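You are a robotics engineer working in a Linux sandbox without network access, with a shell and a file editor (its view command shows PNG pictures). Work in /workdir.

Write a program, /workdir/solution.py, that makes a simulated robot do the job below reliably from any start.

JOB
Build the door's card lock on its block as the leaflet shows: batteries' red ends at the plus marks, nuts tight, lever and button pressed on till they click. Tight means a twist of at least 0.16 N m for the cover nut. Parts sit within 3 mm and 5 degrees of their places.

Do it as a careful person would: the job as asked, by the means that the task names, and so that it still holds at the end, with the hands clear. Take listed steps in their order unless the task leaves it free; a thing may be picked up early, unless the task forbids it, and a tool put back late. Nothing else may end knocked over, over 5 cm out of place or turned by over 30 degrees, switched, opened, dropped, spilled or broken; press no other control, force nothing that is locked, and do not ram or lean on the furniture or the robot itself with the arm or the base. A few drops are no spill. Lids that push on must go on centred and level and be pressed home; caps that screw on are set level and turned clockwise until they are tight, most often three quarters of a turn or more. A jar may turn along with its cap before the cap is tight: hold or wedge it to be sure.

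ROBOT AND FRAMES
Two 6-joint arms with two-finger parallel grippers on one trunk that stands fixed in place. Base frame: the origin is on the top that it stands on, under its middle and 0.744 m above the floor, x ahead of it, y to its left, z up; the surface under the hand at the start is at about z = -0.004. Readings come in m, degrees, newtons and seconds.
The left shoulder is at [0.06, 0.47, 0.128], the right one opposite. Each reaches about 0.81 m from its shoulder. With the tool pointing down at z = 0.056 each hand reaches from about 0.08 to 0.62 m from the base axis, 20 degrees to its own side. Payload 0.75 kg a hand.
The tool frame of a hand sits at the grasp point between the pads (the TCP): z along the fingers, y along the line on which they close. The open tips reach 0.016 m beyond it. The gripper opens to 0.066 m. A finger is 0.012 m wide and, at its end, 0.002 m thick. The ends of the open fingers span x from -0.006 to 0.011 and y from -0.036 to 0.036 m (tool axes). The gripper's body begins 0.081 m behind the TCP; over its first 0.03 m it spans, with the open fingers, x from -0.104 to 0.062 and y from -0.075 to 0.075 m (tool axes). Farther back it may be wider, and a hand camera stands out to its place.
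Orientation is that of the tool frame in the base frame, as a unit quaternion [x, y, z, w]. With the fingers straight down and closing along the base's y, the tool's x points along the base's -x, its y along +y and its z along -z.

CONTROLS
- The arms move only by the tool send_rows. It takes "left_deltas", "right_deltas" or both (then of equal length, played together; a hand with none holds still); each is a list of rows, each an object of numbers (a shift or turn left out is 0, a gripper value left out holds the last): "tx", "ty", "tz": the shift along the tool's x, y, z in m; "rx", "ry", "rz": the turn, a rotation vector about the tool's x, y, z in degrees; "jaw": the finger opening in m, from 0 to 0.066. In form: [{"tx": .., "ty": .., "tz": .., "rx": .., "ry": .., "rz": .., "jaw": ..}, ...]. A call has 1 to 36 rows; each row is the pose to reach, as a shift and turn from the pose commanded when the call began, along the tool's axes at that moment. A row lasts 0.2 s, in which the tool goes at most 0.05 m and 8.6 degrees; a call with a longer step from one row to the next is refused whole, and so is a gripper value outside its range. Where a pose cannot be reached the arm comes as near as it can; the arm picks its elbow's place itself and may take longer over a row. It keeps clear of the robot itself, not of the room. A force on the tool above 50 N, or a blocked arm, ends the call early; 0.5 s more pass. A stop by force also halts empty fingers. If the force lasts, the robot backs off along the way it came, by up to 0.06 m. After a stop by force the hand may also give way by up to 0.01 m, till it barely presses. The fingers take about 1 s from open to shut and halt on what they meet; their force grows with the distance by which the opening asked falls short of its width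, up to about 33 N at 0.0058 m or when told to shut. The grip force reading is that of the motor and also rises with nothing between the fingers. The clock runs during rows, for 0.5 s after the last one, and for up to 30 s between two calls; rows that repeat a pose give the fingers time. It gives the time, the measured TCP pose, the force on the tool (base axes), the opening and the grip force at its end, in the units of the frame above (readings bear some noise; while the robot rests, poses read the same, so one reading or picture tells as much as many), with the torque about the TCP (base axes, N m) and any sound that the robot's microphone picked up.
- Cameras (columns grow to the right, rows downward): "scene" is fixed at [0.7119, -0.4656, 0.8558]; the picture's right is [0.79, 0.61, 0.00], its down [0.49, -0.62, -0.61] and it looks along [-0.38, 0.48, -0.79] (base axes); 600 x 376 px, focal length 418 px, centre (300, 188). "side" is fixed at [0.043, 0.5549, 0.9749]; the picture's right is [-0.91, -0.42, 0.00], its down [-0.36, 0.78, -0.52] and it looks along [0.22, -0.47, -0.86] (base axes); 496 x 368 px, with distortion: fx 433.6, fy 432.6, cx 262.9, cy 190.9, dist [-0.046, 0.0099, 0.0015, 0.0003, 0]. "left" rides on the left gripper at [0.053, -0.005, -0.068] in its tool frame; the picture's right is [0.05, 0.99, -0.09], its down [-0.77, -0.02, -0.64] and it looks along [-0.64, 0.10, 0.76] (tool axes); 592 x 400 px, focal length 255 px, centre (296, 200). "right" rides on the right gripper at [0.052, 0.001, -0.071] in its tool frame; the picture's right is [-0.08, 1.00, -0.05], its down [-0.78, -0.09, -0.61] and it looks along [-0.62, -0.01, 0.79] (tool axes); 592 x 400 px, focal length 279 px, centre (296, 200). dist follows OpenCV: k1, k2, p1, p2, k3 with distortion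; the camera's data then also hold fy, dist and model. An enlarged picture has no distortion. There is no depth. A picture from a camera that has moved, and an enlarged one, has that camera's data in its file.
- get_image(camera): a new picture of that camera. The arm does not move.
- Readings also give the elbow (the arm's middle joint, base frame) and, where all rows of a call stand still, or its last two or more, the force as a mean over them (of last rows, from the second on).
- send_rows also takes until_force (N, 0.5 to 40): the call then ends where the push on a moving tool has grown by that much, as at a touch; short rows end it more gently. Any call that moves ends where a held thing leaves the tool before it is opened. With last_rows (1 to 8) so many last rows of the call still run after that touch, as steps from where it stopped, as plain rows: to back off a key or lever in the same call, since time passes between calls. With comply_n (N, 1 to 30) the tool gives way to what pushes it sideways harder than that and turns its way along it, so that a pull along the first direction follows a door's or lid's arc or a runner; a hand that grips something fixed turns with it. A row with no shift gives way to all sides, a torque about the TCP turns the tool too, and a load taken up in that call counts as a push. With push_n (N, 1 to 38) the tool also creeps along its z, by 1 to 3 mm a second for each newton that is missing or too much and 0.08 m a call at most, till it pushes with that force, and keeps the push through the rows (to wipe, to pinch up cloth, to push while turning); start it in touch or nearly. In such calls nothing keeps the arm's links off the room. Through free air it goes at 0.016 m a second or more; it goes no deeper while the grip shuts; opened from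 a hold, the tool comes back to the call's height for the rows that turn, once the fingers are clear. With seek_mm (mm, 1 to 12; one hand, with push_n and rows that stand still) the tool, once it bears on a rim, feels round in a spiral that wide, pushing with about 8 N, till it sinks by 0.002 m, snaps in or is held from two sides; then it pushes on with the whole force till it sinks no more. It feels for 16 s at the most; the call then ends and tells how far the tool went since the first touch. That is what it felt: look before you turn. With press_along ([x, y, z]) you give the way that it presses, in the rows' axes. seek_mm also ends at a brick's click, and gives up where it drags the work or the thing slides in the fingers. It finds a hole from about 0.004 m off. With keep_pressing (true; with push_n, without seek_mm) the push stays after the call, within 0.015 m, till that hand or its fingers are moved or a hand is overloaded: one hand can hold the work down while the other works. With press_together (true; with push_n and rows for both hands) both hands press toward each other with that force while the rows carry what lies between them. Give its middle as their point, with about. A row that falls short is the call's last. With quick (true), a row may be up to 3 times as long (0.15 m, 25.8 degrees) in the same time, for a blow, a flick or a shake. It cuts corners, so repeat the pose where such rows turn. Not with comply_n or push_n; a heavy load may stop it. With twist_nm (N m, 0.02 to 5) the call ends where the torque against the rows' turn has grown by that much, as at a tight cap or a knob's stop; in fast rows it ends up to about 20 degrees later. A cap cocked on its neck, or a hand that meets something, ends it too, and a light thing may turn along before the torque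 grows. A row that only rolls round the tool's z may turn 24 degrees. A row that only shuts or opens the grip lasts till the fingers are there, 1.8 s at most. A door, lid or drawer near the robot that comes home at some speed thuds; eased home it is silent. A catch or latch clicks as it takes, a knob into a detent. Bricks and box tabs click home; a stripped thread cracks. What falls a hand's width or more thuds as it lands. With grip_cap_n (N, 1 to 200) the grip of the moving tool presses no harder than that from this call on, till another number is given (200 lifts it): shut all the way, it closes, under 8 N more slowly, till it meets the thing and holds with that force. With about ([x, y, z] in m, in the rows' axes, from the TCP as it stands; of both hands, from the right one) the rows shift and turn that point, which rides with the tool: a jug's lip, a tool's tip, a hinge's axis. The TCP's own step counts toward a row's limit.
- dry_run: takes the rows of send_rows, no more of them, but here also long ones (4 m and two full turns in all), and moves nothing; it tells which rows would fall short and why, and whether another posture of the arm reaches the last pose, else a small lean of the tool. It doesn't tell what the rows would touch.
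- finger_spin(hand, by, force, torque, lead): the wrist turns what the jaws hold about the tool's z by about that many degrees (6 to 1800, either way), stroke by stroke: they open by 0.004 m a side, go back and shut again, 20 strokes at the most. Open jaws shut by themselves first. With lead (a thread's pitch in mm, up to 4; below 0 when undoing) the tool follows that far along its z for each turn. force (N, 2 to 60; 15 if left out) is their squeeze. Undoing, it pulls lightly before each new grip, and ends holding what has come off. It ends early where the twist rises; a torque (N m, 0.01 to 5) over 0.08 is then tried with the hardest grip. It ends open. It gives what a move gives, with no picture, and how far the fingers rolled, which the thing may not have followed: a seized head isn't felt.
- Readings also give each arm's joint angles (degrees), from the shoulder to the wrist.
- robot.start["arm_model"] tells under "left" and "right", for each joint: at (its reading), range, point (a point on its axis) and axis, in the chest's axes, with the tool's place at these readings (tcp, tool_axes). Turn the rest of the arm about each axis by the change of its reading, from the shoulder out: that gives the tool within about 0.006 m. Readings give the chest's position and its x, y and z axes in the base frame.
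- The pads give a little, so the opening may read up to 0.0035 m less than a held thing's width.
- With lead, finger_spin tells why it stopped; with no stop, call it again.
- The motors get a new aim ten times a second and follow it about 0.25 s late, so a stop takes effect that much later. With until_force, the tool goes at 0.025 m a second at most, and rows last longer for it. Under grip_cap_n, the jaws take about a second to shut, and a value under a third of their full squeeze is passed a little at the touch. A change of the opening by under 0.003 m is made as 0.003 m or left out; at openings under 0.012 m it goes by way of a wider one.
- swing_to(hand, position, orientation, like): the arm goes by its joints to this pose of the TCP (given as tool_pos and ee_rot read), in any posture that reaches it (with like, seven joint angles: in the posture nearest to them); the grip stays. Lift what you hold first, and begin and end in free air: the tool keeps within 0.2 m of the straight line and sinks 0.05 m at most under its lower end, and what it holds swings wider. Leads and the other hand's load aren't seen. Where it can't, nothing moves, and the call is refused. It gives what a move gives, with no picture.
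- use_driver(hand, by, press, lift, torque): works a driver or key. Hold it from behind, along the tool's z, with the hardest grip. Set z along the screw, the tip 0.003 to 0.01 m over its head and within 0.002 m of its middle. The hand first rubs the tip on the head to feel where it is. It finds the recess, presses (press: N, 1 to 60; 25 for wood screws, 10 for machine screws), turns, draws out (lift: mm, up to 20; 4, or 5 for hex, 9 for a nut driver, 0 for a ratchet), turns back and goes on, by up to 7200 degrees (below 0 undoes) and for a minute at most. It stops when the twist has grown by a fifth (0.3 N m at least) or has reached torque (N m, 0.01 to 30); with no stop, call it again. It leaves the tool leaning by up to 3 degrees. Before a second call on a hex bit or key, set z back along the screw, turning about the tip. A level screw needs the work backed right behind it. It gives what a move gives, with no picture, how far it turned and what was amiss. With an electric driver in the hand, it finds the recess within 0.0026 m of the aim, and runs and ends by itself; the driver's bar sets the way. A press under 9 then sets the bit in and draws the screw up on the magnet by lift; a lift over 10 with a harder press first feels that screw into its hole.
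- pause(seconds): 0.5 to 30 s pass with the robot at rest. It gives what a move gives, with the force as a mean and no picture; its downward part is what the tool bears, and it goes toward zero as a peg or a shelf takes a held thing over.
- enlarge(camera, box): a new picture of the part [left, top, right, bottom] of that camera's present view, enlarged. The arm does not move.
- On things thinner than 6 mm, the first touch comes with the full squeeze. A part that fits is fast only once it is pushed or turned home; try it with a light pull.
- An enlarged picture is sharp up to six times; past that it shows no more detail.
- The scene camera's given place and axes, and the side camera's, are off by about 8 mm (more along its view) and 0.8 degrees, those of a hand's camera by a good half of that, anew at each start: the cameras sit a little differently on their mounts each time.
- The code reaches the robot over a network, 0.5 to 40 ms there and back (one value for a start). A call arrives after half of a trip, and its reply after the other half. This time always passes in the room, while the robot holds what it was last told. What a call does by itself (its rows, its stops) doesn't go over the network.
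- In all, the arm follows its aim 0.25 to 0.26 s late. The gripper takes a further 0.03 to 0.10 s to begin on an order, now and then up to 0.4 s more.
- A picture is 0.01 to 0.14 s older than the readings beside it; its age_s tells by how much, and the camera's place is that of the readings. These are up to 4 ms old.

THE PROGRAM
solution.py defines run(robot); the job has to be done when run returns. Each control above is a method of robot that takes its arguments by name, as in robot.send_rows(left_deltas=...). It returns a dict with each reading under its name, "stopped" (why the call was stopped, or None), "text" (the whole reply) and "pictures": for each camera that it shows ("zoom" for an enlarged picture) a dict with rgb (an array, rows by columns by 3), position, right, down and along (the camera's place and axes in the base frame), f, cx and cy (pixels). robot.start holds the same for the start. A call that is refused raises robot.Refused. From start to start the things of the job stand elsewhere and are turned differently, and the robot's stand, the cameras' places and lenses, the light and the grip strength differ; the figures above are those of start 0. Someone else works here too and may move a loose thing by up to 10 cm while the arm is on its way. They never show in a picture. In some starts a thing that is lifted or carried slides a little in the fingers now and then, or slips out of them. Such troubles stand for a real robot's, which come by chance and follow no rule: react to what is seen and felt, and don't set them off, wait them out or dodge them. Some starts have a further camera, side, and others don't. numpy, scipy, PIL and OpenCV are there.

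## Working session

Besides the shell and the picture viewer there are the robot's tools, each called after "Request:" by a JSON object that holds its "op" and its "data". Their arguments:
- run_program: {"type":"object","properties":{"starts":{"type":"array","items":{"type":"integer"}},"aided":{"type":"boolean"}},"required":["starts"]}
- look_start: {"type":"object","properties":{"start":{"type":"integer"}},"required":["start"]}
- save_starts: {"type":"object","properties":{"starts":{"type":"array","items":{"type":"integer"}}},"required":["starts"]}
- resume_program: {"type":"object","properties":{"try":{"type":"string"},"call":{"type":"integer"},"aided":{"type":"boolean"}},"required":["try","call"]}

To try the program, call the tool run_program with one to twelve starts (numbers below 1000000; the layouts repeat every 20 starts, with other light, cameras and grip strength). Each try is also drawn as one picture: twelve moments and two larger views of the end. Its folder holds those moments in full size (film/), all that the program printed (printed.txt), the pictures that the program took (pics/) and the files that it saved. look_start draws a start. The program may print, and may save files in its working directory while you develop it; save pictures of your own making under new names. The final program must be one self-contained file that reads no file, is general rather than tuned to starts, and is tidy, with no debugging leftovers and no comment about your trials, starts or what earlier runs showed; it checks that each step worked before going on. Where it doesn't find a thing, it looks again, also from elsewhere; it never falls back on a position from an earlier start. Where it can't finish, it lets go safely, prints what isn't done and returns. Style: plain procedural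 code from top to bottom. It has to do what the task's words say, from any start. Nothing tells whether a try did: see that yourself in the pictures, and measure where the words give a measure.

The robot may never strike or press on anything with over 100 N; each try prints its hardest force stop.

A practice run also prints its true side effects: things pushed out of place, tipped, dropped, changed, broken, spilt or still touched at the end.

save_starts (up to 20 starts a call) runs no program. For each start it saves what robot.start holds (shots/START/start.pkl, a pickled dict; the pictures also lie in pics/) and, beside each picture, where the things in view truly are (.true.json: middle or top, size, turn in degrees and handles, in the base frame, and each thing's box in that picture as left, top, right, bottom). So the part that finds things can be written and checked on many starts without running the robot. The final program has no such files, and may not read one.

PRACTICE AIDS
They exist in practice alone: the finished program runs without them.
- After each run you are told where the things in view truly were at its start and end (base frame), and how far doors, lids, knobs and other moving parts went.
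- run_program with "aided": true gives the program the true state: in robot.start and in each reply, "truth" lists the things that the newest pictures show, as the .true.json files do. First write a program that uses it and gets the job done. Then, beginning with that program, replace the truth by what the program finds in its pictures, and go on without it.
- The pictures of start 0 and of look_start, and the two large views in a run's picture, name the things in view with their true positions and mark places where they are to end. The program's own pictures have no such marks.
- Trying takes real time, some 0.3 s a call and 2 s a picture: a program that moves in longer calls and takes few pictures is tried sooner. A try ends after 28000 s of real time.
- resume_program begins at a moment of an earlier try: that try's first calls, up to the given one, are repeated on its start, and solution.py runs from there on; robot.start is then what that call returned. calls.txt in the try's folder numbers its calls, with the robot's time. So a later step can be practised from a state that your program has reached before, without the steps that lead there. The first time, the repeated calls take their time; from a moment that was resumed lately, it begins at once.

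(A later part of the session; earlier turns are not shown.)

```bash
cd /workdir && cat src/d_parts.py src/g_plan.py
```

```text
# ---------------------------------------------------------------- the lock's parts and the work board
# The block's frame has its origin on the middle of the steel plate, x towards the battery end and the label at -y.
# Each part's frame sits at its foot and is turned as the part is in the finished lock.

BOARD_TOP, TABLE_TOP, COVER_TOP = -46, -57, 29
SPINDLE_STAND = (-240, 50)
NUT_PITCH = 0.8 * MM
TWIST_LEAST, TWIST_AIM = 0.16, 0.215  # N m: what counts as tight, and that with a margin
SPINDLE_X, BOLT_X, STUD_X, HOLDER_X, READER_X, SLOT_PITCH, SPINDLE_DEPTH = -55, -102, 136, 87, 30, 17.8, 20


def pin(x, y, size, height, tip, foot=0):
    return [disc(x, y, size, foot, height - 2, rims='' if foot else 'bottom'), round_hole(x, y, tip, height)]


BLOCK = shape(
    box(0, 0, 340, 110, BOARD_TOP, -2, 1.5, 'top sides'), box(0, 0, 292.1, 55.1, -2, 0, 0, 'top'),
    patch(SPINDLE_X, 0, 8.7, 8.7, 0), *pin(BOLT_X, 0, 5.9, 38, 3.6),
    *[p for x in (-STUD_X, STUD_X) for p in [disc(x, 0, 8.9, 0, 26), *pin(x, 0, 4.9, 39, 3, 26)]],
    *[p for x, y in ((-12, 14), (-12, -14), (24, 18), (24, -18), (53.5, 0), (120.5, 0)) for p in pin(x, y, 3.9, 9, 1.6)])
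BOARD = shape(box(0, -60, 778, 328, TABLE_TOP, BOARD_TOP))
TABLE = shape(box(0, 0, 3000, 3000, TABLE_TOP - 40, TABLE_TOP))
FIXTURES = shape(
    box(*SPINDLE_STAND, 32, 32, BOARD_TOP, BOARD_TOP + 22), box(-316, -175, 12, 30, BOARD_TOP, BOARD_TOP + 22),
    *[box(x, y + side, 6, 3, BOARD_TOP, BOARD_TOP + 3) for x in (226, 264) for y in (-50, 0, 50) for side in (-7.5, 7.5)])
LEAFLET = shape(*[moved(piece, shift(0, 110 * MM, TABLE_TOP * MM) @ turn(EX, -30))
                  for piece in (box(0, 6, 426, 12, 0, 302), box(0, 60, 330, 120, 0, 302))])
ROBOT_FEET = shape(
    disc(0, 0, 116, -20, 10), disc(0, 0, 106, 0, 52), box(0, 0, 76, 76, 0, 110), disc(-15, 0, 70, 110, 200),
    *[p for y in (470, -470)
      for p in (box(60, y, 218, 218, -20, 2), disc(60, y, 218, 0, 14), disc(60, y, 136, 0, 75), disc(60, y, 116, 75, 170))])


def holder_shape():
    pieces = [box(0, 0, 54.4, 54, 0, 3.7, 0, 'bottom')]
    for side in (1, -1):
        pieces += [box(side * 27.25, 0, 2.6, 54.1, 0, 15.4), box(0, side * 26.2, 52, 1.7, 0, 10.3, 0, 'top'),
                   box(0, side * 8.9, 52, 2.45, 0, 10.1, 0, 'top'), box(side * 33.2, 0, 9.2, 15.2, 0, 3.3, 0, 'top'),
                   round_hole(side * 33.5, 0, 6, 3.3)]
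    for y, plus in ((SLOT_PITCH, 17.2), (0, -17.2), (-SLOT_PITCH, 17.2)):
        pieces += [patch(plus, y, 13.5, 11.2, 3.8), patch(-plus, y, 8.4, 2.2, 3.8)]
    return shape(*pieces)


def cover_shape():
    """The strokes printed on the reader fix the cover lengthwise when its holes are out of view."""
    strokes = ((6, -10.5, -7.5), (31.1, -14.5, -3.3), (43.1, -14.5, -3.3), (45.5, -12.5, -5.3), (53.9, -10.5, -7.5),
               *[(x, 7, 11) for x in (15.8, 26.5, 33.5, 44.2)])
    return shape(box(0, 0, 300.3, 63.1, 0, 30.8), box(READER_X, 0, 84.8, 35.9, 28, 41.5, 3),
                 *[round_hole(x, 0, size, 30.8) for x, size in ((-STUD_X, 6.4), (BOLT_X, 8.8), (SPINDLE_X, 13.3), (STUD_X, 6.4))],
                 *[mark(line((x, y0, 41.4), (x, y1, 41.4), EZ, EZ)) for x, y0, y1 in strokes])


def nut_shape():
    slopes = np.radians(np.arange(5, 35, 6))
    out = np.c_[np.sin(slopes), 0 * slopes, np.cos(slopes)]
    dome = mark(edge_rows(15.9 * out + 1.1 * EZ, np.cross(EY, out), out @ turn(EZ, 15)[:3, :3], out @ turn(EZ, -15)[:3, :3], 0.01))
    knurl = mark(line((10, 0.35, 1), (10, 0.35, 13), EX, EX)[::3])
    return shape(disc(0, 0, 19.8, 0, 14.2, rims='bottom'), toothed(20.1, 19.15, 24, 0.26, 0.8, 14.2), round_hole(0, 0, 17.85, 14.2),
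                 round_hole(0, 0, 5.6, 0, -EZ), *[moved(piece, turn(EZ, by)) for by in range(0, 360, 30) for piece in (dome, knurl)])


def lever_shape():
    """The lever mirrors too much to be fitted by its tones, so it goes by hue; its short ends count twice."""
    handle = box(0, -44.4, 21.2, 110.3, 22, 36, 3)
    ends = mark(handle['edges'][np.abs(handle['edges'][:, 3]) > 0.9])
    return dict(shape(disc(0, 0, 42, 0, 3.4), disc(0, 0, 24, 8, 22, rims=''), handle, ends), by='hues')


def new_grip(width, low, height, yaws, x=0, y=0, fits=True, cant=0):
    """A way to hold a part: the fingers close at these yaws, on a line that slopes by cant, bear on it at a height and reach down to low.

    fits says that the part can go into the lock in this grip; any other serves only to move it to a free spot."""
    return {'width': width * MM, 'low': low * MM, 'at': np.array([x, y, height]) * MM, 'yaws': yaws, 'fits': fits, 'cant': cant}


def dots(xs, ys, z):
    return np.array([(x, y, z) for x in xs for y in ys]) * MM


def swivels(*angles, x=0):
    """Turns about the upright through x (mm)."""
    return [shift(x * MM, 0, 0) @ turn(EZ, by) @ shift(-x * MM, 0, 0) for by in angles]


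ALONG, ACROSS, ROUND = (0, 180), (90, 270), tuple(np.arange(0, 360, 15))

# period: the turn about z that leaves a part as it was, 0 for any.  twins: further turns that leave it looking nearly so.
# middle: its middle (mm).  tips, overhangs: the tilts at which it can also rest, on the flat and over the board's edge.
# socket: the size of a blind hole in its foot, and the height of the opposite face.  top: the spots and yaws at which it is pressed home.
PARTS = {
    'spindle': {
        'body': shape(box(0, 0, 7.7, 7.7, 0, 68, 0, 'sides bottom'), patch(0, 0, 7.3, 7.3, 68)),
        'period': 90, 'middle': (0, 0, 34), 'tips': (90,), 'grips': [new_grip(8, 50, 58, ALONG + ACROSS)]},
    'cassette': {
        'body': shape(disc(0, 0, 43.8, 0, 11.2, rims='bottom'), round_hole(0, 0, 42.5, 12), patch(0, 0, 8.7, 8.7, 12)),
        'period': 90, 'twins': swivels(22.5, 45, 67.5), 'middle': (0, 0, 6), 'overhangs': (16, 24, 32), 'weight': 0.8,
        'grips': [new_grip(44, 2, 7, ROUND)]},
    'bush': {
        'body': shape(disc(0, 0, 24, 0, 13), round_hole(0, 0, 6.85, 13)),
        'period': 0, 'middle': (0, 0, 6.5), 'tips': (90,), 'overhangs': (30, 42), 'grips': [new_grip(24, 2.5, 8, ROUND)]},
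    'wheel': {
        'body': shape(disc(0, 0, 31, 0, 12, rims=''), toothed(32.1, 28.15, 16, 0.26, 0.75, 12), patch(0, 0, 8.7, 8.7, 12)),
        'period': 90, 'twins': swivels(22.5, 45, 67.5), 'middle': (0, 0, 6), 'overhangs': (23, 33),
        'grips': [new_grip(31, 2, 7, tuple(np.arange(11.25, 360, 22.5)))]},
    'motor': {
        'body': shape(box(0, 0, 21.8, 39.8, 0, 5.8), box(0, 0, 21.8, 18.8, 5.9, 21, 3.85), round_hole(0, 14.05, 5.65, 5.8),
                      round_hole(0, -14.05, 5.65, 5.8)),
        'period': 180, 'middle': (0, 0, 10.5), 'overhangs': (18, 30),
        'grips': [new_grip(19, 11, 14.5, ALONG), new_grip(22, 8, 13.5, ACROSS)]},
    'circuit': {
        'body': shape(box(0, 0, 35.6, 47.7, 0, 4), box(-2, 0, 18, 22, 4, 17, 1), box(13.5, 0, 6.8, 17.8, 4, 10.9),
                      round_hole(0, 18, 5.9, 4), round_hole(0, -18, 5.9, 4),
                      *[patch(x, y, 4.1, 2.1, 4.9) for x in (-14, -8, 10) for y in (-20, -15, 15, 20)]),
        'period': 360, 'twins': swivels(180), 'middle': (0, 0, 8.5), 'overhangs': (14, 23),
        'grips': [new_grip(22, 7, 12, ALONG, -2), new_grip(18, 11.5, 14.5, ACROSS, -2, fits=False)]},
    'holder': {
        'body': holder_shape(), 'period': 360, 'twins': swivels(90, 180, 270), 'middle': (0, 0, 7.7), 'overhangs': (11, 18),
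        'grips': [new_grip(54, 2, 6.5, ALONG), new_grip(57, 6, 11, ACROSS, fits=False)]},
    'battery': {
        'body': shape(*[moved(p, shift(0, 0, 7 * MM) @ turn(EY, 90)) for p in (disc(0, 0, 14, -25, 23.9), band(14, 12))]),
        'period': 360, 'twins': swivels(180), 'middle': (0, 0, 7), 'overhangs': (16,),
        'grips': [new_grip(14, 3.5, 7, ALONG), *[new_grip(50, 3, 7, ACROSS, fits=False, cant=cant) for cant in (0, 4, -4)],
                  *[new_grip(14, 2.5 + abs(cant) / 12, 7, ALONG, x, fits=False, cant=cant)
                    for x in (-18, 18) for cant in (0, 7, -7, 14, -14)]],
        'top': (dots((0, -16, 16), (0,), 14), ALONG)},
    'cover': {
        'body': cover_shape(), 'period': 360, 'twins': swivels(180) + swivels(180, x=READER_X), 'middle': (0, 0, 21), 'weight': 4.5,
        'grips': [new_grip(36, 32.5, 36.5, ALONG, 4)]},
    'nut': {
        'body': nut_shape(), 'period': 0, 'twins': swivels(5, 10), 'middle': (0, 0, 8.5), 'tips': (90, 126, 180), 'overhangs': (36,),
        'socket': (5.6, 14.2), 'grips': [new_grip(20, 3, 8.5, ROUND)]},
    'lever': {
        'body': lever_shape(), 'period': 360, 'middle': (0, -39.5, 18), 'tips': (8, 16, 23), 'weight': 1.5,
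        'grips': [new_grip(22, 23, 29, ACROSS, 0, -16)], 'release gap': 14 * MM, 'top': (dots((0,), (-2, 2), 36), ROUND)},
    'button': {
        'body': shape(disc(0, 0, 21.9, 0, 12, rims='bottom'), disc(0, 0, 25.9, 11.5, 23, 2.3), round_hole(0, 0, 22.5, 23),
                      round_hole(0, 0, 6.6, 0, -EZ)),
        'period': 0, 'middle': (0, 0, 11.5), 'tips': (80, 180), 'overhangs': (32,), 'socket': (6.6, 23),
        'grips': [new_grip(26, 10, 17, ROUND)], 'top': (dots((0,), (0,), 23), ROUND)},
}

# Shares of red, green and blue light, and points of each part that show them.
HUES = {'red': (0.6, 0.15, 0.25), 'brass': (0.52, 0.4, 0.08), 'blue': (0.15, 0.29, 0.56),
        'plain': (0.35, 0.31, 0.34), 'green': (0.23, 0.51, 0.26)}
PAINT = {
    'spindle': [('plain', dots((-1, 1), (-1, 1), 68))],
    'cassette': [('plain', dots((-12, 12), (-12, 0, 12), 12))],
    'bush': [('red', dots((-6, 6), (-5, 0, 5), 9))],
    'wheel': [('plain', dots((-8, 8), (-7, 0, 7), 12))],
    'motor': [('brass', dots((-7, 7), (-17, 17), 5.8)), ('plain', dots((-5, 5), (-3, 3), 21))],
    'circuit': [('plain', dots((-6, 2), (-6, 6), 17))],
    'holder': [('red', dots((13, 21), (-21, -14.5, 14.5, 21), 4)), ('plain', dots((-4, 4), (-18, 0, 18), 4))],
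    'battery': [('blue', dots((-20, -12, -4, 4), (0,), 7)), ('red', dots((17, 20), (-2, 2), 10))],
    'cover': [('brass', dots((-120, -80, -35, 90, 115), (-18, 18), 31)), ('plain', dots((0, 20, 40, 60), (-10, 10), 42))],
    'nut': [('plain', dots((-4, 4), (-4, 0, 4), 11))],
    'lever': [('brass', dots((-6, 6), (-92, -70, -48, -26, 0), 30))],
    'button': [('brass', ring(0, 0, 20, 21)[::4, :3])],
}
# The score above which a sighting of each kind is trusted.  Half of it will do for want of a better one.
SURE = {'spindle': 0.42, 'cassette': 0.36, 'bush': 0.46, 'wheel': 0.44, 'motor': 0.44, 'circuit': 0.34, 'holder': 0.38, 'battery': 0.38,
        'cover': 0.45, 'nut': 0.3, 'lever': 0.34, 'button': 0.3}


def finger_pieces(opening, sections, edges=range(12)):
    """Both fingers in the tool's frame, from their sections: x from and to, y from and to beyond the pad, z."""
    pieces = []
    for side in (1, -1):
        rings = [(np.array([[x1, y0, z], [x0, y0, z], [x0, y1, z], [x1, y1, z]]) + (0, opening / 2 / MM, 0)) * (1, side, 1)
                 for x0, x1, y0, y1, z in sections]
        pieces += [wedge(a, b, edges) for a, b in zip(rings, rings[1:])]
    return pieces


FINGER = ((-1.2, 8.65, 0, 1.5, 16), (-14.4, 15.7, 3.7, 17.6, -20), (-21, 19, 7, 33, -42), (-24, 25, 8, 27, -62))


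@functools.lru_cache(maxsize=None)
def hand_bulk(millimetres):
    """The fingers at this opening with their pads, their rail, the gripper's body, its camera and the wrist."""
    sections = ((-2.5, 9, 0, 2, 16), (-15, 17, 0, 19, -20), (-24, 25, 0, 28, -42), (-30, 30, 0, 30, -56), (-24, 24, 0, 30, -78))
    return shape(*finger_pieces(millimetres * MM, sections), box(0, 0, 26, 155, -105, -77), box(-8, 0, 66, 52, -91, -81),
                 box(-42, 0, 148, 52, -146, -91), box(48, 0, 40, 30, -100, -64), disc(0, 0, 70, -250, -146))


def new_step(kind, x, y, z, entry, yaw=0, **more):
    """A step of the leaflet: where the part's foot ends up (mm), how far above that it meets its pin or hole, how hard it is pressed."""
    return {'kind': kind, 'seat': shift(x * MM, y * MM, z * MM) @ turn(EZ, yaw), 'entry': entry * MM, 'hover': (entry + 20) * MM,
            'forces': (14, 22, 28), **more}


STEPS = [
    new_step('spindle', SPINDLE_X, 0, -SPINDLE_DEPTH, SPINDLE_DEPTH),
    new_step('cassette', SPINDLE_X, 0, 0, 68 - SPINDLE_DEPTH, on='spindle'),
    new_step('bush', BOLT_X, 0, 0, 38),
    new_step('wheel', SPINDLE_X, 0, 12, 56 - SPINDLE_DEPTH, on='spindle'),
    new_step('motor', -12, 0, 0, 9),
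    new_step('circuit', 24, 0, 0, 9),
    new_step('holder', HOLDER_X, 0, 0, 9),
    # A battery is let go with the fingertips above the slot's walls, where they cannot wedge and lift the holder, and is then pressed home.
    *[new_step('battery', HOLDER_X, side * SLOT_PITCH, 3, 13, 0 if side else 180, on='holder', lowest=14.2 * MM, bite=2 * MM,
           tilts=range(-32, 33, 8), forces=(2,)) for side in (1, 0, -1)],
    new_step('cover', 0, 0, -2, 24, hover=72 * MM, first_view=2, then=13 * MM, play=1.7 * MM),
    *[new_step('nut', side * STUD_X, 0, COVER_TOP, 10, tilts=(0,), bite=2.5 * MM, roll=140, forces=()) for side in (1, -1)],
    new_step('lever', SPINDLE_X, 0, COVER_TOP, 39 - SPINDLE_DEPTH, on='spindle', clicks=True, faint=True, droops=(4, 8), forces=(3, 10, 16)),
    new_step('button', BOLT_X, 0, COVER_TOP, 9, clicks=True, forces=(3, 10, 18, 26))]

# ---------------------------------------------------------------- choosing holds and ways

FINGER_TIP, PAD_MIDDLE, PAD_HALF = 16 * MM, 3 * MM, 6 * MM
PICK_RISE, APPROACH_GAP, RELEASE_GAP = 48 * MM, 13 * MM, 5 * MM
TILTS = tuple(range(-56, 57, 8))


def body_of(item):
    return PARTS[item['kind']]['body']


def middle_of(kind, pose):
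    return carry(pose, np.array(PARTS[kind]['middle']) * MM)


def hand_of(opening):
    return hand_bulk(round(min(opening, OPEN) / MM))


def obstacles(work, skip=()):
    """The shapes and poses of all that stands on the table, but for the items to skip."""
    fixed = [(body, work['board']) for body in (BOARD, TABLE, FIXTURES, LEAFLET)] + [(BLOCK, work['block']), (ROBOT_FEET, np.eye(4))]
    loose = [item for item in work['items'] if item['pose'] is not None and not any(item is other for other in skip)]
    return fixed + [(body_of(item), item['pose']) for item in loose]


def on_board(work, points):
    """How far inside the board's edge each point lies, seen from above."""
    return -outside(carry(inverse(work['board']), np.reshape(points, (-1, 3))) * (1, 1, 0), {'planes': BOARD['planes'][:, :4]})


def rested(work, kind, pose):
    """The pose raised or lowered till the part touches the board or the table."""
    points = carry(pose, PARTS[kind]['body']['points'])
    ground = work['board'][2, 3] + np.where(on_board(work, points) > 0, BOARD_TOP, TABLE_TOP) * MM
    return shift(0, 0, (ground - points[:, 2]).max()) @ pose


def hold_pose(grip, yaw, tilt):
    """The tool's pose in the part's frame, leaning by tilt about the line on which the fingers close."""
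    slant = np.radians(tilt)
    depth = max((grip['at'][2] - grip['low'] - PAD_HALF * abs(np.sin(slant))) / max(np.cos(slant), 0.5), 0 if grip['cant'] else 3 * MM)
    return shift(grip['at']) @ turn(EZ, yaw) @ turn(EX, grip['cant']) @ turn(EY, tilt) @ DOWN @ shift(-PAD_MIDDLE, 0, depth - FINGER_TIP)


def tip_height(tool):
    return carry(tool, [(PAD_MIDDLE + x, 0, FINGER_TIP) for x in (-PAD_HALF, PAD_HALF)])[:, 2].min()


def drawn_back(hold, pose, ground):
    """A hold on a tipped part at a pose, drawn back till the fingertips clear the ground."""
    return hold @ shift(0, 0, min(tip_height(pose @ hold) - ground - 0.8 * MM, 0) / max(-(pose @ hold)[2, 2], 0.5))


def lifted(tool, height):
    """The tool's pose moved up, as nearly straight as the plane between the fingers allows."""
    return shift(unit(EZ - tool[:3, 1] * tool[2, 1]) * height) @ tool


def strain(arm, tool, height, to_roll=0):
    """A cost for the arm's posture at a pose and at a height above it; infinite if one is out of reach or leaves no room to roll."""
    cost = (angle(tool[:3, 2], -EZ) / 25) ** 2
    for pose in (tool, lifted(tool, height)):
        q = joints_for(arm, pose)
        if min(joint_room(q), JOINT_HIGH[5] - arm['sense'] * q[5] - to_roll) < 2:
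            return np.inf
        cost += (max(58 - q[2], 0) / 18) ** 2 + (max(20 - min((q - JOINT_LOW).min(), (JOINT_HIGH - q).min()), 0) / 18) ** 2
    return cost


def barred(arm, tool, opening):
    """Whether the robot would keep the hand from coming so near to its own shoulder.

    A dry run tells.  It goes by the opening that the fingers have, so the pose is tried farther in by what they are yet to open."""
    if joints_for(arm, tool)[2] < 128:
        return False
    if not arm['held'] and arm['opening'] > 36 * MM:
        set_jaw(arm, 30 * MM)
    inward = unit(arm['shoulder'] * (1, 1, 0) - tool[:3, 3])
    wider = np.sign(inward @ tool[:3, 1]) * max(min(opening, OPEN) - arm['opening'], 0) / 2
    q = joints_for(arm, shift(7 * MM * inward) @ tool @ shift(0, wider, 0))
    key = tuple(np.round(2 * q))
    if key not in arm['barred']:
        way = [*np.linspace(arm['command'], raised(arm, q, 0.12), 12)[1:], q]
        rows = rows_between(forward(arm, arm['command']), [forward(arm, stop) for stop in way])
        arm['barred'][key] = f' {len(rows)} (' in ask(arm, 'dry_run', **{arm['name'] + '_deltas': rows})['text']
    return arm['barred'][key]


def squeeze(arm, tool, opening, things):
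    """A cost for how little room the hand has at a pose and on its way up; infinite if it would touch."""
    hand = hand_of(opening)
    if clearance(hand, tool, things, 1 * MM) < 0.2 * MM:
        return np.inf
    room = min(clearance(hand, lifted(tool, height), things, 7 * MM) for height in (6 * MM, 20 * MM, 45 * MM, 80 * MM))
    return np.inf if room < 0.5 * MM or barred(arm, tool, opening) else (7 - room / MM) ** 2 / 8


def approach(arm, tool, width, things):
    """The cost of coming round a part of this width, and the opening for it: a narrower one where there is no room for the usual."""
    for spare, cost in ((APPROACH_GAP, 0), (APPROACH_GAP / 2, 3)):
        cost += squeeze(arm, tool, width + spare, things)
        if cost < np.inf:
            break
    return cost, min(width + spare, OPEN)


def cheapest(options):
    """The best of some options (cost, further cost, choice); the further cost is a function, called only where it can matter."""
    best = (np.inf, None)
    for cost, further, choice in sorted(options, key=lambda option: option[0]):
        if cost >= best[0]:
            break
        best = min(best, (cost + further(), choice), key=lambda pair: pair[0])
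    return best


def seats_for(work, item, goal, hold):
    """The poses that count as the goal, with a cost for each: turned by the part's symmetry, and leaning where that may be."""
    turned = [goal['pose'] @ turn(EZ, yaw) for yaw in range(0, 360, PARTS[item['kind']]['period'] or 15)]
    leaning = [(1 + (by / 16) ** 2, rested(work, item['kind'], pose @ turn(hold[:3, 1], by)))
               for pose in turned for by in goal.get('leans', ())]
    return [(0, pose) for pose in turned] + leaning


def best_seat(work, arm, item, goal, hold, width):
    """The best pose in which to put down a part that is held like this, with its cost."""
    nested = [other for other in work['items'] if item['kind'] == 'battery' and other['step'] is not None]
    things = obstacles(work, [item] + nested)
    return cheapest([(cost + strain(arm, pose @ hold, goal['hover'], goal.get('roll', 0)),
                      functools.partial(squeeze, arm, pose @ hold, width + RELEASE_GAP, things), pose)
                     for cost, pose in seats_for(work, item, goal, hold)])


def holds_on(work, item, start):
    """The ways to take a part at a pose: a cost, a function for the cost of coming round it, a name shared by like holds, and the hold."""
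    things, period, holds = obstacles(work, [item]), PARTS[item['kind']]['period'] or 15, []
    ground, tipped = carry(start, body_of(item)['points'])[:, 2].min(), start[2, 2] < 0.7
    for number, grip in enumerate(PARTS[item['kind']]['grips']):
        for yaw, tilt in itertools.product(grip['yaws'], range(-160, 161, 8) if tipped else TILTS):
            if tipped and abs((start @ turn(EZ, yaw))[2, 1]) > 0.2:
                continue
            hold = drawn_back(hold_pose(grip, yaw, tilt), start, ground) if tipped else hold_pose(grip, yaw, tilt)
            failures = sum(close_to(start @ hold, failed, 15 * MM, 20) for failed in work['failed holds'])
            for arm in work['arms'].values():
                coming = functools.cache(functools.partial(approach, arm, start @ hold, grip['width'], things))
                name = (tilt, yaw % period, number, arm['name'])
                holds.append((strain(arm, start @ hold, PICK_RISE) + 4 * failures, coming, name, (arm, grip, hold)))
    return holds


def best_move(work, item, holds, goal):
    """The best of these holds for carrying a part to a goal, with its cost: the arm, the grip and the tool's pose on the part."""
    known = {}

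    def further(coming, name, arm, grip, hold):
        if known.get(name) == np.inf or coming()[0] == np.inf:
            return np.inf
        if name not in known:
            known[name] = best_seat(work, arm, item, goal, hold, grip['width'])[0]
        return coming()[0] + known[name]

    return cheapest([(cost, functools.partial(further, coming, name, *move), move) for cost, coming, name, move in holds
                     if name[0] in goal.get('tilts', TILTS) and (move[1]['fits'] or 'seat' not in goal)])


def free_spots(work, item, tip=0):
    """Poses in which the part would rest on the flat, upright or tipped, clear of all else: a few between the arms and one before each."""
    kind, body = item['kind'], body_of(item)
    things = [thing for thing in obstacles(work, [item]) if thing[0] is not BOARD and thing[0] is not TABLE]
    places = sorted(itertools.product(np.arange(0.13, 0.36, 0.015), np.arange(-0.12, 0.121, 0.03)),
                    key=lambda p: np.hypot(p[0] - 0.24, p[1] / 2))
    spots = []
    for ahead, aside, count in ((0, 0, 3), (0.08, 0.26, 1), (0.08, -0.26, 1)):
        for yaw in range(0, 360 if tip else PARTS[kind]['period'] or 1, 45):
            found, facing = [], turn(EZ, heading(work['block'][:3, 0]) + yaw) @ turn(EY, tip)
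            for x, y in places:
                place = (x + ahead, y + aside)
                if len(found) < count and all(np.linalg.norm(place - carry(other, body['middle'])[:2]) > 0.05 for other in found):
                    pose = rested(work, kind, shift(*place, 0) @ facing @ shift(-body['middle']))
                    inside = on_board(work, carry(pose, body['points']))
                    if (inside.min() > 2 * MM or inside.max() < -15 * MM) and clearance(body, pose, things) > 18 * MM:
                        found.append(pose)
            spots += found
    return spots


def best_way(work, item, start, goal):
    """The best way from a pose to a goal, straight or by way of standing on a free spot: its cost, its first move and where that ends."""
    holds = holds_on(work, item, start)
    best = (*best_move(work, item, holds, goal), goal)
    if best[0] > 9:
        leans = (-24, -12, 12, 24) if start[2, 2] < 0.7 and item['kind'] != 'spindle' else ()
        onward = [(best_move(work, item, holds_on(work, item, pose), goal)[0], pose) for pose in free_spots(work, item)]
        for later, pose in sorted(onward, key=lambda pair: pair[0]):
            if later + 4 < best[0]:
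                stop = {'pose': pose, 'hover': 30 * MM, 'leans': leans}
                cost, move = best_move(work, item, holds, stop)
                best = min(best, (cost + later + 3, move, stop), key=lambda way: way[0])
    return best


def plan_move(work, item, goal):
    """The next carry that brings a part towards its goal, or None: the arm, the grip, the tool's pose on the part and where it ends.

    A tipped part that is hard to right as it lies is first laid down elsewhere."""
    best = best_way(work, item, item['pose'], goal)
    if best[0] > 22 and item['pose'][2, 2] < 0.7:
        holds = holds_on(work, item, item['pose'])
        for pose in free_spots(work, item, PARTS[item['kind']].get('tips', [0])[0]):
            stop = {'pose': pose, 'hover': 30 * MM, 'tilts': range(-160, 161, 8)}
            cost, move = best_move(work, item, holds, stop)
            if cost + 15 < best[0]:
                best = min(best, (cost + best_way(work, item, pose, goal)[0] + 3, move, stop), key=lambda way: way[0])
    return (*best[1], best[2]) if best[0] < np.inf else None


def raised(arm, q, height):
    """A posture that holds the hand higher by about so much."""
    straight_up = joints_for(arm, shift(0, 0, height) @ tool_at(arm, q))
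    if joint_room(straight_up) > 8:
        return straight_up
    back = np.degrees(height / np.linalg.norm(tool_at(arm, q)[:2, 3] - arm['shoulder'][:2]))
    return np.clip(q + (0, -back, 0, 0, back, 0), JOINT_LOW, JOINT_HIGH)


def rise(arm, height):
    """Takes the hand up, as straight as the arm allows."""
    try:
        glide(arm, lifted(tool_at(arm), height), 0.008, free=False)
    except Trouble:
        follow(arm, sweep(arm, arm['q'], raised(arm, arm['q'], height)), free=False)


def travel(work, arm, goal):
    """Takes the hand to a pose by a way that keeps it and its load clear of everything."""
    other = next(a for a in work['arms'].values() if a is not arm)
    things = obstacles(work, [arm['held']['item']] if arm['held'] else []) + [(hand_of(OPEN), tool_at(other))]
    if not arm['held'] and arm['opening'] > arm['jaw'] + 4 * MM:
        set_jaw(arm, arm['jaw'])
    bodies = [(hand_of(max(arm['opening'], arm['jaw'])), np.eye(4))]
    if arm['held']:
        bodies.append((body_of(arm['held']['item']), arm['held']['pose']))

    def room(q):
        return min(clearance(body, tool_at(arm, q) @ place, things, 20 * MM) for body, place in bodies)

    if arm['lost'] and room(arm['q']) > 10 * MM:
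        regain_track(arm)
    arm['trim'] = np.eye(4)
    start, end = arm['q'], joints_for(arm, goal)
    if joint_room(end) < 0:
        raise Trouble('a pose is out of reach')
    need, routes = min(20 * MM, 0.9 * room(start), 0.9 * room(end)), []
    rises = ((0, 0), (0, 0.06), (0.06, 0), (0.06, 0.06), (0.12, 0.06), (0.06, 0.12), (0.12, 0.12), (0.2, 0.2), (0.12, 0.01))
    for outward, (first, last) in itertools.product((0, 12), rises):
        beside = end - (outward, 0, 0, 0, 0, 0)
        stops = [start] + [raised(arm, q, height) for q, height in ((start, first), (beside, last)) if height] + [end]
        path = [q for a, b in zip(stops, stops[1:]) for q in sweep(arm, a, b)]
        routes.append((min(map(room, path)), path))
        if routes[-1][0] >= need:
            break
    least, path = max(routes, key=lambda route: route[0])
    if least < min(need, 4 * MM):
        raise Trouble('there is no clear way for the hand')
    if follow(arm, path)['stopped']:
        raise Trouble('the hand met something on its way')
    arm['parked'] = False


def parking_pose(arm):
    return shift(0.29, 0.42 * arm['side'], 0.21) @ turn(EZ, -20 * arm['side']) @ DOWN


def park(work, arm):
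    if not arm['parked']:
        travel(work, arm, parking_pose(arm))
        arm['parked'] = True


def take_turn(work, arm):
    """Gets the other arm out of this one's way."""
    park(work, next(a for a in work['arms'].values() if a is not arm))
```

```bash
cd /workdir && cat src/e_arm.py dev/hooks.py dev/x6.py dev/x4.py dev/build.py
```

```text
# ---------------------------------------------------------------- the arms

UPPER_ARM, FOREARM, HAND_LENGTH, ELBOW_SET = np.hypot(0.06, 0.3), 0.3, 0.1997, np.degrees(np.arctan2(0.06, 0.3))
JOINT_LOW, JOINT_HIGH = np.array([-170, -100, 8, -170, 8, -171]), np.array([170, 67, 174, 170, 122, 171])
LEAST_REVERSAL = np.array([0.04, 0.15, 0.15, 0.12, 0.12, 0.2])
JOINT_STIFFNESS = np.array([3.4, 3.5, 3.5, 1.4, 2.0, 1.0])  # N m per degree
DOWN = turn(EY, 180)
OPEN, FULL_GRIP, LIGHT_GRIP = 0.066, 200, 12


class Trouble(Exception):
    """A step went wrong in a way that calls for a fresh look and another attempt."""


def spin(axis, degrees):
    c, s = np.cos(np.radians(degrees)), np.sin(np.radians(degrees))
    return np.array([[c, -s, 0], [s, c, 0], [0, 0, 1]] if axis == 'z' else [[c, 0, s], [0, 1, 0], [-s, 0, c]])


def forward(arm, q):
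    """The tool's pose that the robot reckons from six joint angles."""
    waist = spin('z', arm['sense'] * q[0])
    forearm = waist @ spin('y', q[1] + q[2])
    tool = forearm @ spin('z', arm['sense'] * q[3]) @ spin('y', q[4]) @ spin('z', arm['sense'] * q[5])
    upper = waist @ spin('y', q[1] + ELBOW_SET)
    return frame(tool, arm['shoulder'] + upper[:, 2] * UPPER_ARM + forearm[:, 2] * FOREARM + tool[:, 2] * HAND_LENGTH)


def backward(arm, T):
    """The joint angles for a reckoned pose, elbow up; beyond reach, those of the stretched arm."""
    wrist = T[:3, 3] - T[:3, 2] * HAND_LENGTH - arm['shoulder']
    far, waist = np.linalg.norm(wrist), heading(wrist)
    line_of_sight = np.degrees(np.arccos(wrist[2] / far))
    upper, lower = (np.degrees(np.arccos(np.clip((a * a + far * far - b * b) / (2 * a * far), -1, 1)))
                    for a, b in ((UPPER_ARM, FOREARM), (FOREARM, UPPER_ARM)))
    rest = (spin('z', waist) @ spin('y', line_of_sight + lower)).T @ T[:3, :3]
    return np.array([arm['sense'] * waist, line_of_sight - upper - ELBOW_SET, upper + lower + ELBOW_SET,
                     arm['sense'] * heading(rest[:2, 2]), np.degrees(np.arccos(np.clip(rest[2, 2], -1, 1))),
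                     arm['sense'] * heading((-rest[2, 0], rest[2, 1]))])


def tool_at(arm, q=None):
    """Where the tool truly is at these joint readings (by default the present ones)."""
    return arm['trim'] @ shift(arm['base']) @ forward(arm, (arm['q'] if q is None else q) + arm['offsets'])


def joints_for(arm, T):
    return backward(arm, shift(-arm['base']) @ inverse(arm['trim']) @ T) - arm['offsets']


def joint_room(q):
    """How many degrees the joints are from their limits; a nearly stretched elbow counts as one."""
    return min((q - JOINT_LOW).min(), (JOINT_HIGH - q).min(), q[2] - 32)


def give(arm, q, force):
    """By how many degrees each joint gives way to a downward force on the tool."""
    heights = np.array([forward(arm, q + 0.1 * step)[2, 3] for step in np.eye(6)])
    return -force * (heights - forward(arm, q)[2, 3]) / np.radians(0.1) / JOINT_STIFFNESS


def softness(arm, q):
    """By how many degrees each joint sags under the arm and its load, and by how many its friction holds it back."""
    forearm = np.sin(np.radians(q[1] + q[2]))
    tool = forward(arm, q * (0, 1, 1, 1, 1, 1))[0, 2]
    elbow_load = FOREARM * forearm + 0.08 * tool
    shoulder_load = elbow_load + 1.3 * UPPER_ARM * np.sin(np.radians(q[1] + ELBOW_SET))
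    sag = np.array([0, 2.1 * shoulder_load, 1.4 * elbow_load, 0, 0, 0]) + (give(arm, q, arm['load']) if arm['load'] else 0)
    return sag, np.array([0.12, 0.1 + 0.55 * abs(sag[1]), 0.42, 0.15, 0.25, 0.15])


def new_arm(robot, name):
    start, picture = robot.start, robot.start['pictures'][name]
    side = 1 if name == 'left' else -1
    arm = {'robot': robot, 'name': name, 'side': side, 'sense': -side, 'shoulder': np.array([0.06, 0.47 * side, 0.128]),
           'offsets': np.zeros(6), 'base': np.zeros(3), 'trim': np.eye(4), 'held': None, 'load': 0, 'jaw': OPEN,
           'clicked': False, 'parked': False, 'barred': {},
           'lens': {key: picture[key] for key in ('f', 'cx', 'cy')}, 'size': np.array(picture['rgb'].shape[1::-1]),
           'lag': np.zeros((6, 2)), 'doubt': np.tile(np.diag([0.3, 0.1]) ** 2, (6, 1, 1)), 'way': np.zeros(6)}
    read(arm, start)
    axes = Rotation.from_matrix(np.column_stack([picture['right'], picture['down'], picture['along']])).as_matrix()
    arm['mount'] = inverse(forward(arm, arm['q'])) @ frame(axes, picture['position'])
    lose_track(arm)
    return arm


def read(arm, reply):
    name = arm['name']
    rough = forward(arm, np.delete(reply[name + '_joint angles'], 2))
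    arm['q'] = backward(arm, frame(rough[:3, :3], reply[name + '_tool_pos']))
    arm['opening'], arm['force'], arm['torque'] = reply[name + '_opening'], np.array(reply[name + '_force']), reply[name + '_wrist_torque']
    for sound in re.findall('snap|click|pop', ' '.join(re.findall('heard:.*', reply['text']))):
        arm['clicked'] = sound != 'pop'
    return reply


def aim_for(arm, q, way):
    """The command that brings the joints to q when they come to it in these directions."""
    sag, friction = softness(arm, q)
    return q - sag - arm['lag'][:, 0] + way * (friction + arm['lag'][:, 1])


def lose_track(arm):
    """After the robot has changed its own command, reckons that command from the readings."""
    arm['command'] = aim_for(arm, arm['q'], arm['way'])
    arm['lost'] = True


def regain_track(arm):
    """In free air, gives the robot its command afresh, so that rows count from a known pose again."""
    arm['way'] = np.zeros(6)
    arm['command'] = aim_for(arm, arm['q'], arm['way'])
    pose = forward(arm, arm['command'])
    try:
        read(arm, arm['robot'].swing_to(hand=arm['name'], position=pose[:3, 3].tolist(), like=np.insert(arm['q'], 2, 0).tolist(),
                                        orientation=Rotation.from_matrix(pose[:3, :3]).as_quat().tolist()))
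        arm['lost'] = False
    except arm['robot'].Refused:
        arm['doubt'][:, 0, 0] += 0.3 ** 2


def learn_lag(arm, moves):
    """Updates each moved joint's sag and friction from where it came to rest (a small Kalman filter)."""
    surprise = aim_for(arm, arm['q'], arm['way']) - arm['command']
    for j in np.flatnonzero(moves > 0):
        doubt, seen = arm['doubt'][j], np.array([1, -arm['way'][j]])
        doubt += np.diag([0.03, 0.01]) ** 2 * (1 + min(np.linalg.norm(moves), 60) / 3)
        gain = doubt @ seen / (seen @ doubt @ seen + 0.06 ** 2)
        arm['lag'][j] += gain * surprise[j]
        doubt -= np.outer(gain, seen @ doubt)


def rows_between(start, poses):
    """Rows, as send_rows takes them, from a commanded pose to further ones."""
    steps = [gap(np.eye(4), inverse(start) @ T) for T in poses]
    return [dict(zip(('tx', 'ty', 'tz', 'rx', 'ry', 'rz'), map(float, np.r_[s[:3], np.degrees(s[3:])]))) for s in steps]


def ask(arm, control, **options):
    try:
        return getattr(arm['robot'], control)(**options)
    except arm['robot'].Refused as refusal:
        raise Trouble(f'the robot refused a call ({refusal})')


def send(arm, rows, **options):
    """Sends rows.  One that falls short counts as a stop."""
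    reply = read(arm, ask(arm, 'send_rows', **{arm['name'] + '_deltas': rows}, **options))
    return dict(reply, stopped=reply['stopped'] or 'out of reach') if 'out of reach' in reply['text'] else reply


def drive(arm, aims, **options):
    """Sends joint commands, a row each.  Gives the last reply."""
    for first in range(0, len(aims), 36):
        some = aims[first:first + 36]
        rows = rows_between(forward(arm, arm['command']), [forward(arm, aim) for aim in some])
        reply = send(arm, [dict(row, jaw=arm['jaw']) for row in rows], **options)
        arm['command'] = some[-1]
        if reply['stopped']:
            lose_track(arm)
            if arm['held'] and 'left the tool' in reply['stopped']:
                raise Trouble(f"the {arm['held']['item']['kind']} slipped out of the fingers")
            break
    return reply


def ramp(start, end, pace=0.7):
    return list(np.linspace(start, end, 2 + int(np.abs(end - start).max() / pace))[1:])


def follow(arm, path, free=True, **options):
    """Takes the joints through a list of readings, a row each, making up for their sag and friction.

    free says that nothing is touched on the way."""
    q, command, aims = arm['q'], arm['command'], []
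    moves = np.abs(np.array(path) - q).max(0)
    stirred = moves > np.where((path[-1] - q) * arm['way'] < 0, LEAST_REVERSAL, 0.04)
    for goal in path:
        arm['way'] = np.where(stirred & (np.abs(goal - q) > 1e-3), np.sign(goal - q), arm['way'])
        aims = aims or ramp(command, np.where(stirred, aim_for(arm, q, arm['way']), command))
        aims.append(np.where(stirred, aim_for(arm, goal, arm['way']), command))
        q = goal
    reply = drive(arm, aims + aims[-1:], **options)
    if free and not reply['stopped']:
        learn_lag(arm, moves * stirred)
    return reply


def press(arm, goal, force):
    """Aims for a pose, and so far beyond it with each joint that the tool bears straight down with about this force."""
    q = joints_for(arm, goal)
    beyond = give(arm, q, force)
    arm['way'] = np.sign(np.round(q + beyond - arm['q'], 1))
    aim = aim_for(arm, q, arm['way']) + beyond
    return drive(arm, ramp(arm['command'], aim, 0.5) + [aim] * 2)


def relax(arm):
    """Takes all push off the tool, leaving it where it is."""
    arm['way'] = np.zeros(6)
    return drive(arm, ramp(arm['command'], aim_for(arm, arm['q'], arm['way']), 1.0))


def eased(count):
    """Shares of a way, one for each row, that start and end gently."""
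    steps = np.minimum(np.minimum(np.arange(count) + 1, 0.6 * np.arange(count, 0, -1)), 2)
    return np.cumsum(steps) / steps.sum()


def straight(arm, goal, pace=0.012):
    """Joint readings along the straight line to a pose, at about pace metres a row."""
    start = tool_at(arm)
    step = gap(start, goal)
    count = int(max(np.linalg.norm(step[:3]) / pace, np.degrees(np.linalg.norm(step[3:])) / 4) * 1.2) + 2
    path = [joints_for(arm, nudge(start, step * share)) for share in eased(count)]
    if min(map(joint_room, path)) < min(joint_room(arm['q']), 0) - 3 or np.abs(np.diff([arm['q'], *path], axis=0)).max() > 25:
        raise Trouble('a pose is out of reach')
    return path


def sweep(arm, start, goal):
    """Joint readings evenly from one posture to another."""
    poses = [forward(arm, start + (goal - start) * share) for share in np.linspace(0, 1, 7)]
    steps = np.array([gap(a, b) for a, b in zip(poses, poses[1:])])
    rows = 6 * max(np.linalg.norm(steps[:, :3], axis=1).max() / 0.03, np.degrees(np.linalg.norm(steps[:, 3:], axis=1).max()) / 6.5)
    return [start + (goal - start) * share for share in eased(int(rows) + 3)]


def glide(arm, goal, pace=0.012, free=True):
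    return follow(arm, straight(arm, goal, pace), free)


def settle(arm, goal, within, pace=0.008):
    """Glides to a pose through free air, and again while the tool is farther from it than within (m)."""
    for _ in range(4):
        if glide(arm, goal, pace)['stopped'] or arm['force'][2] > 20:
            raise Trouble('the hand met something')
        if np.linalg.norm(gap(tool_at(arm), goal)[:3] * (1, 1, 0.7)) < within:
            return


def set_jaw(arm, opening, force=FULL_GRIP):
    arm['jaw'] = float(np.clip(opening, 0, OPEN))
    return send(arm, [{'jaw': arm['jaw']}] * 2, grip_cap_n=force)


def roll(arm, by):
    """Turns the wrist alone, clockwise as seen from behind."""
    reply = send(arm, [{'rz': float(a)} for a in ramp(0, by, 22)])
    arm['command'] = arm['command'] + (0, 0, 0, 0, 0, arm['sense'] * by)
    arm['way'][5] = arm['sense'] * np.sign(by)
    if reply['stopped']:
        lose_track(arm)


def twist_on(arm, count):
    """The twist against a clockwise roll (N m), as a mean of the last reading and so many more."""
    torques = [arm['torque']] + [send(arm, [{'rz': 0}])[arm['name'] + '_wrist_torque'] for _ in range(count)]
    return -np.mean(torques, axis=0) @ forward(arm, arm['q'])[:3, 2]
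import pickle, time, traceback, os
np.set_printoptions(precision=2,suppress=True,linewidth=200)
LOG=open('log.txt','w'); STATE={'n':0,'t':0,'calls':0,'truth':{},'draw':True}; MOVES=[]
def log(*a): print(f"[{STATE['calls']} {STATE['t']:.0f}s]",*a,file=LOG,flush=True)
def mmdeg(g): return np.r_[g[:3]*1000,np.degrees(g[3:])]
def drawn(pic,items,screens=(),tag=''):
    im=cv2.cvtColor(pic['rgb'],cv2.COLOR_RGB2BGR); cols=[(255,0,255),(0,255,255),(255,255,0),(0,128,255),(0,255,0)]
    for k,it in enumerate(items):
        body,pose=it[:2]; P,A,_=seen_edges(body,pose,it[2] if len(it)>2 else screens); P=carry(pose,P); at=project(pic,P)
        for u,z in zip(at,P[:,2]):
            if z>0 and np.abs(u).max()<5000: cv2.circle(im,(int(round(u[0]*16)),int(round(u[1]*16))),12,cols[k%5],-1,cv2.LINE_AA,4)
    STATE['n']+=1; name=f"o{STATE['calls']:04d}_{tag}.jpg"; cv2.imwrite(name,np.ascontiguousarray(im[::-1,::-1]),[1,88]); return name
class Spy:
    def __init__(s,r): s.r=r; s.start=r.start; s.Refused=r.Refused
    def __getattr__(s,k):
        f=getattr(s.r,k)
        def g(**kw):
            STATE['calls']+=1; r=f(**kw); STATE['last']=r
            if r.get('truth'): STATE['truth']=r['truth']
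            if 't' in r: STATE['t']=r['t']
            if k in('get_image','enlarge'): STATE['npic']=STATE.get('npic',0)+1
            if k not in('get_image','enlarge','dry_run'):
                extra=[l for l in r['text'].splitlines() if not l.startswith(('t:','left_','right_','chest','stops so','left joints','right joints'))]
                if extra or r.get('stopped') or any(o in kw for o in('seek_mm','push_n','torque')) or 'sound' in r['text'].lower() or 'heard' in r['text'].lower(): log('   reply',k,{a:b for a,b in kw.items() if 'deltas' not in a},r.get('stopped'),' | '.join(extra)[:400])
            return r
        return g
def wrapfn(name):
    def deco(w):
        f=globals()[name]; globals()[name]=lambda *a,**k: w(f,*a,**k)
    return deco
def rel(work,pose): return mmdeg(gap(np.eye(4),inverse(work['block'])@pose))
def shares(): s=STATE['shares'] or [0]; return '%.2f/%.2f'%(s[0],max(s[1:],default=0))
@wrapfn('snap')
def _(f,*a,**k):
    STATE['pic']=f(*a,**k); STATE['fits']=[]
    if 'work' in STATE:
        with open('snaps.pkl','ab') as o: pickle.dump(dict(call=STATE['calls'],npic=STATE['npic'],arm=a[0]['name'],f=STATE['pic']['f'],centre=STATE['pic']['centre'],work=bare(STATE['work'])),o)
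    return STATE['pic']
@wrapfn('fit')
def _(f,pics,body,pose,screens=(),*a,**k):
    r=f(pics,body,pose,screens,*a,**k); STATE['fit']=(body,r[0],screens); STATE['share']=r[1]; STATE.setdefault('shares',[]).append(r[1]); return r
@wrapfn('plan_move')
def _(f,work,item,goal):
    t=time.process_time(); r=f(work,item,goal)
    if r is None: log('plan',item['kind'],'NONE',item['pose'][:3,3],'tilt %.0f'%angle(item['pose'][:3,2],EZ),'cpu %.1f'%(time.process_time()-t)); return r
    arm,grip,hold,stop=r
    log('plan',item['kind'],arm['name'],'w',grip['width']*1000,'tilt %.0f'%np.degrees(np.arcsin(-hold[2,0])),'direct' if stop is goal else ('via',stop['pose'][:3,3]),'q',joints_for(arm,item['pose']@hold).round(),'cpu %.1f'%(time.process_time()-t)); return r
@wrapfn('measure')
def _(f,work,arm,item,*a):
    p=item['pose']; r=f(work,arm,item,*a)
    log(' measure',item['kind'],bool(r),'share %.2f'%r,'moved',mmdeg(gap(p,item['pose'])),'tilt %.1f'%angle(item['pose'][:3,2],EZ),'rest %.1f'%((item['pose'][2,3]-rested(work,item['kind'],item['pose'])[2,3])*1000))
    drawn(STATE['pic'],[(body_of(item),inverse(camera_at(arm))@item['pose'])],screens_for(work,arm,item['pose'][:3,3],[item]),'m_'+item['kind']); return r
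@wrapfn('measure_held')
def _(f,arm,pic):
    h=arm['held']; p=h['pose']; STATE['shares']=[]
    try: return f(arm,pic)
    finally:
        STATE['fit']=(body_of(h['item']),inverse(arm['mount'])@h['pose'],[finger_screen(arm)]); log(' held share',shares(),'open %.1f'%(arm['opening']*1000),'moved',mmdeg(gap(p,h['pose']))); STATE['fits'].append(STATE['fit']); drawn(pic,STATE['fits'],tag='h_'+h['item']['kind'])
@wrapfn('measure_lock')
def _(f,work,arm,pic,*a):
    p=tool_at(arm); STATE['shares']=[]
    try: return f(work,arm,pic,*a)
    finally:
        STATE['fit']=(STATE['fit'][0],inverse(camera_at(arm))@work['block'],STATE['fit'][2]); s=shares(); STATE['shares']=[]; log(' lock share',s,'trim',mmdeg(gap(p,tool_at(arm)))); STATE['fits'].append(STATE['fit']); drawn(pic,STATE['fits'],tag='h_'+arm['held']['item']['kind'] if arm['held'] else 'c')
@wrapfn('glide')
def _(f,arm,goal,pace=0.012,free=True,**k):
    r=f(arm,goal,pace,free,**k); log('  glide' if free else '  feel ','err',mmdeg(gap(goal,tool_at(arm))),'F',arm['force'],'z %.1f'%(tool_at(arm)[2,3]*1000)); return r
@wrapfn('travel')
def _(f,work,arm,goal):
    t=STATE['t']; r=f(work,arm,goal); log('  travel',arm['name'],'err',mmdeg(gap(goal,tool_at(arm))),'q',arm['q'].round(),'took %.0f'%(STATE['t']-t)); return r
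@wrapfn('measure_seated')
def _(f,work,arm,item,seat,d):
    sc,p=r=f(work,arm,item,seat,d)
    log('SEATED',item['kind'],'share',shares(),'score %.2f'%sc,'off',mmdeg(gap(seat,nearest_turn(item['kind'],p,seat))),arm['clicked'])
    drawn(STATE['pic'],STATE['fits']+[(body_of(item),inverse(camera_at(arm))@work['block']@p,STATE['fit'][2])],tag='c_'+item['kind']); return r
@wrapfn('do_step')
def _(f,work,step):
    n=[s is step for s in STEPS].index(True); save(work,str(n)); log('STEP',n,step['kind'],'cpu %.0f'%time.process_time())
    try: return f(work,step)
    except Trouble as e: log('TROUBLE',e,[fr.name for fr in traceback.extract_tb(e.__traceback__) if fr.name[0] not in '_<']); raise
@wrapfn('new_view')
def _(f,work,arm,pic):
    v=f(work,arm,pic); v['call']=STATE['calls']; STATE['views'].append(v); return v
@wrapfn('find_parts')
def _(f,work,*a):
    lost=missing(work); STATE['views']=[]; t=time.process_time()
    try: return f(work,*a)
    finally:
        V=[]
        for v in STATE['views']:
            pic=v['picture']; name=f"v{v['call']:04d}_pan.jpg"; cv2.imwrite(name,pic['rgb'][...,::-1],[1,95,cv2.IMWRITE_JPEG_SAMPLING_FACTOR,cv2.IMWRITE_JPEG_SAMPLING_FACTOR_444])
            V.append(dict(file=name,tag='pan',f=pic['f'],centre=pic['centre'],arm=v['arm']['name'],q=v['arm']['q'],sightings=v['sightings']))
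        pickle.dump(V,open(f"views_{STATE['calls']}.pkl",'wb')); sc={id(p):s for v in V for s,k,p in v['sightings']}
        log('FOUND',len(V),'views cpu %.0f'%(time.process_time()-t),'; '.join(i['kind']+(' NONE' if i['pose'] is None else ' %.2f %s t%.0f'%(sc.get(id(i['pose']),1),(middle_of(i['kind'],i['pose'])*1000).round().astype(int),angle(i['pose'][:3,2],EZ))) for i in lost))
def bare(work): return dict(work,arms={n:{k:v for k,v in a.items() if k not in('robot','barred')} for n,a in work['arms'].items()},views=[],calls=STATE['calls'])
def save(work,tag):
    STATE['work']=work
    pickle.dump(bare(work),open(f"state_{STATE['calls']}_{tag}.pkl",'wb'))
def restore(robot):
    import base64,zlib
    work=pickle.loads(zlib.decompress(base64.b64decode(SAVED)))
    for a in work['arms'].values(): a['robot']=robot; a.setdefault('load',0); a.setdefault('barred',{}); a.setdefault('lost',True); a['lag']*=np.abs(a['lag']).max()<0.6
    work.setdefault('failed holds',[]); work.setdefault('holds',[])
    STATE['calls']=work.get('calls',CALL0); return work
CALL0=0
FORCES=[]
@wrapfn('drive')
def _(f,arm,aims,**k):
    r=f(arm,aims,**k); FORCES.append((arm['name'],arm['q'].copy(),arm['command'].copy(),arm['force'].copy(),np.array(r[arm['name']+'_wrist_torque']),arm['way'].copy())); return r
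@wrapfn('press')
def _(f,arm,goal,force):
    r=f(arm,goal,force); log('  PRESS',force,'err',mmdeg(gap(goal,tool_at(arm))),'F',arm['force']); return r
@wrapfn('relax')
def _(f,arm):
    T=tool_at(arm); r=f(arm); log('  relax moved',mmdeg(gap(T,tool_at(arm))),'F',arm['force']); return r
@wrapfn('twist_on')
def _(f,arm,n):
    r=f(arm,n)
    if n==0: STATE.setdefault('tw',[]).append(round(r,2)); return r
    log('  twist %.3f'%r,'q6 %.1f'%arm['q'][5],tool_at(arm)[:3,3]*1000,'open %.1f'%(arm['opening']*1000),'F',arm['force']); return r
@wrapfn('reach_back')
def _(f,arm,item):
    work=STATE['work']; log('  stroke end q6 %.0f'%arm['q'][5],'nut in tool',(inverse(tool_at(arm))@item['pose'])[:3,3]*1000,'open %.1f'%(arm['opening']*1000),'F',arm['force'],np.array(STATE.pop('tw',[]))[::2])
    try: return f(arm,item)
    finally: log('  nut share %.2f'%STATE['share'],rel(work,item['pose'])[:3]); drawn(STATE['pic'],[STATE['fit']],tag='n')
@wrapfn('set_jaw')
def _(f,arm,o,*a):
    r=f(arm,o,*a)
    if 'work' in STATE: log('  jaw %.1f -> %.1f'%(o*1000,arm['opening']*1000),'tips %.1f'%((tip_height(tool_at(arm))-STATE['work']['block'][2,3])*1000),'F',arm['force'])
    return r
@wrapfn('run')
def _(f,robot):
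    try: f(Spy(robot))
    except Exception: log(traceback.format_exc()); print('CRASH')
    log('END cpu %.0f'%time.process_time())
def run(robot):
    robot=Spy(robot); work=restore(robot); work.setdefault('board',work['block'])
    for i in work['items']:
        i.setdefault('measured',0); i.setdefault('last seen',None)
        if i['step']: i['step']=next(s for s in STEPS if s['kind']==i['kind'] and np.allclose(s['seat'][:2,3],i['step']['seat'][:2,3],atol=0.003))
    if globals().get('RESYNC'):
        for a in work['arms'].values(): read(a,robot.start); a['parked']=False; a['jaw']=a['opening']; regain_track(a)
    try:
        for step in STEPS[FIRST:LAST]: see_through(work,step)
    except Exception as e: log(traceback.format_exc()); print('FAILED',e)
    save(work,'end')
import sys,glob,base64,zlib
s='\n'.join(open(f).read() for f in sorted(glob.glob('/workdir/src/*.py')))
for f in sys.argv[1:]:
    if f.endswith('.pkl'): s+='\nSAVED=%r\n'%base64.b64encode(zlib.compress(open(f,'rb').read()))
    elif '=' in f: s+='\n'+f+'\n'
    else: s+='\n'+open(f).read()
open('/workdir/solution.py','w').write(s); compile(s,'solution.py','exec'); print(len(s.splitlines()),'lines')
```

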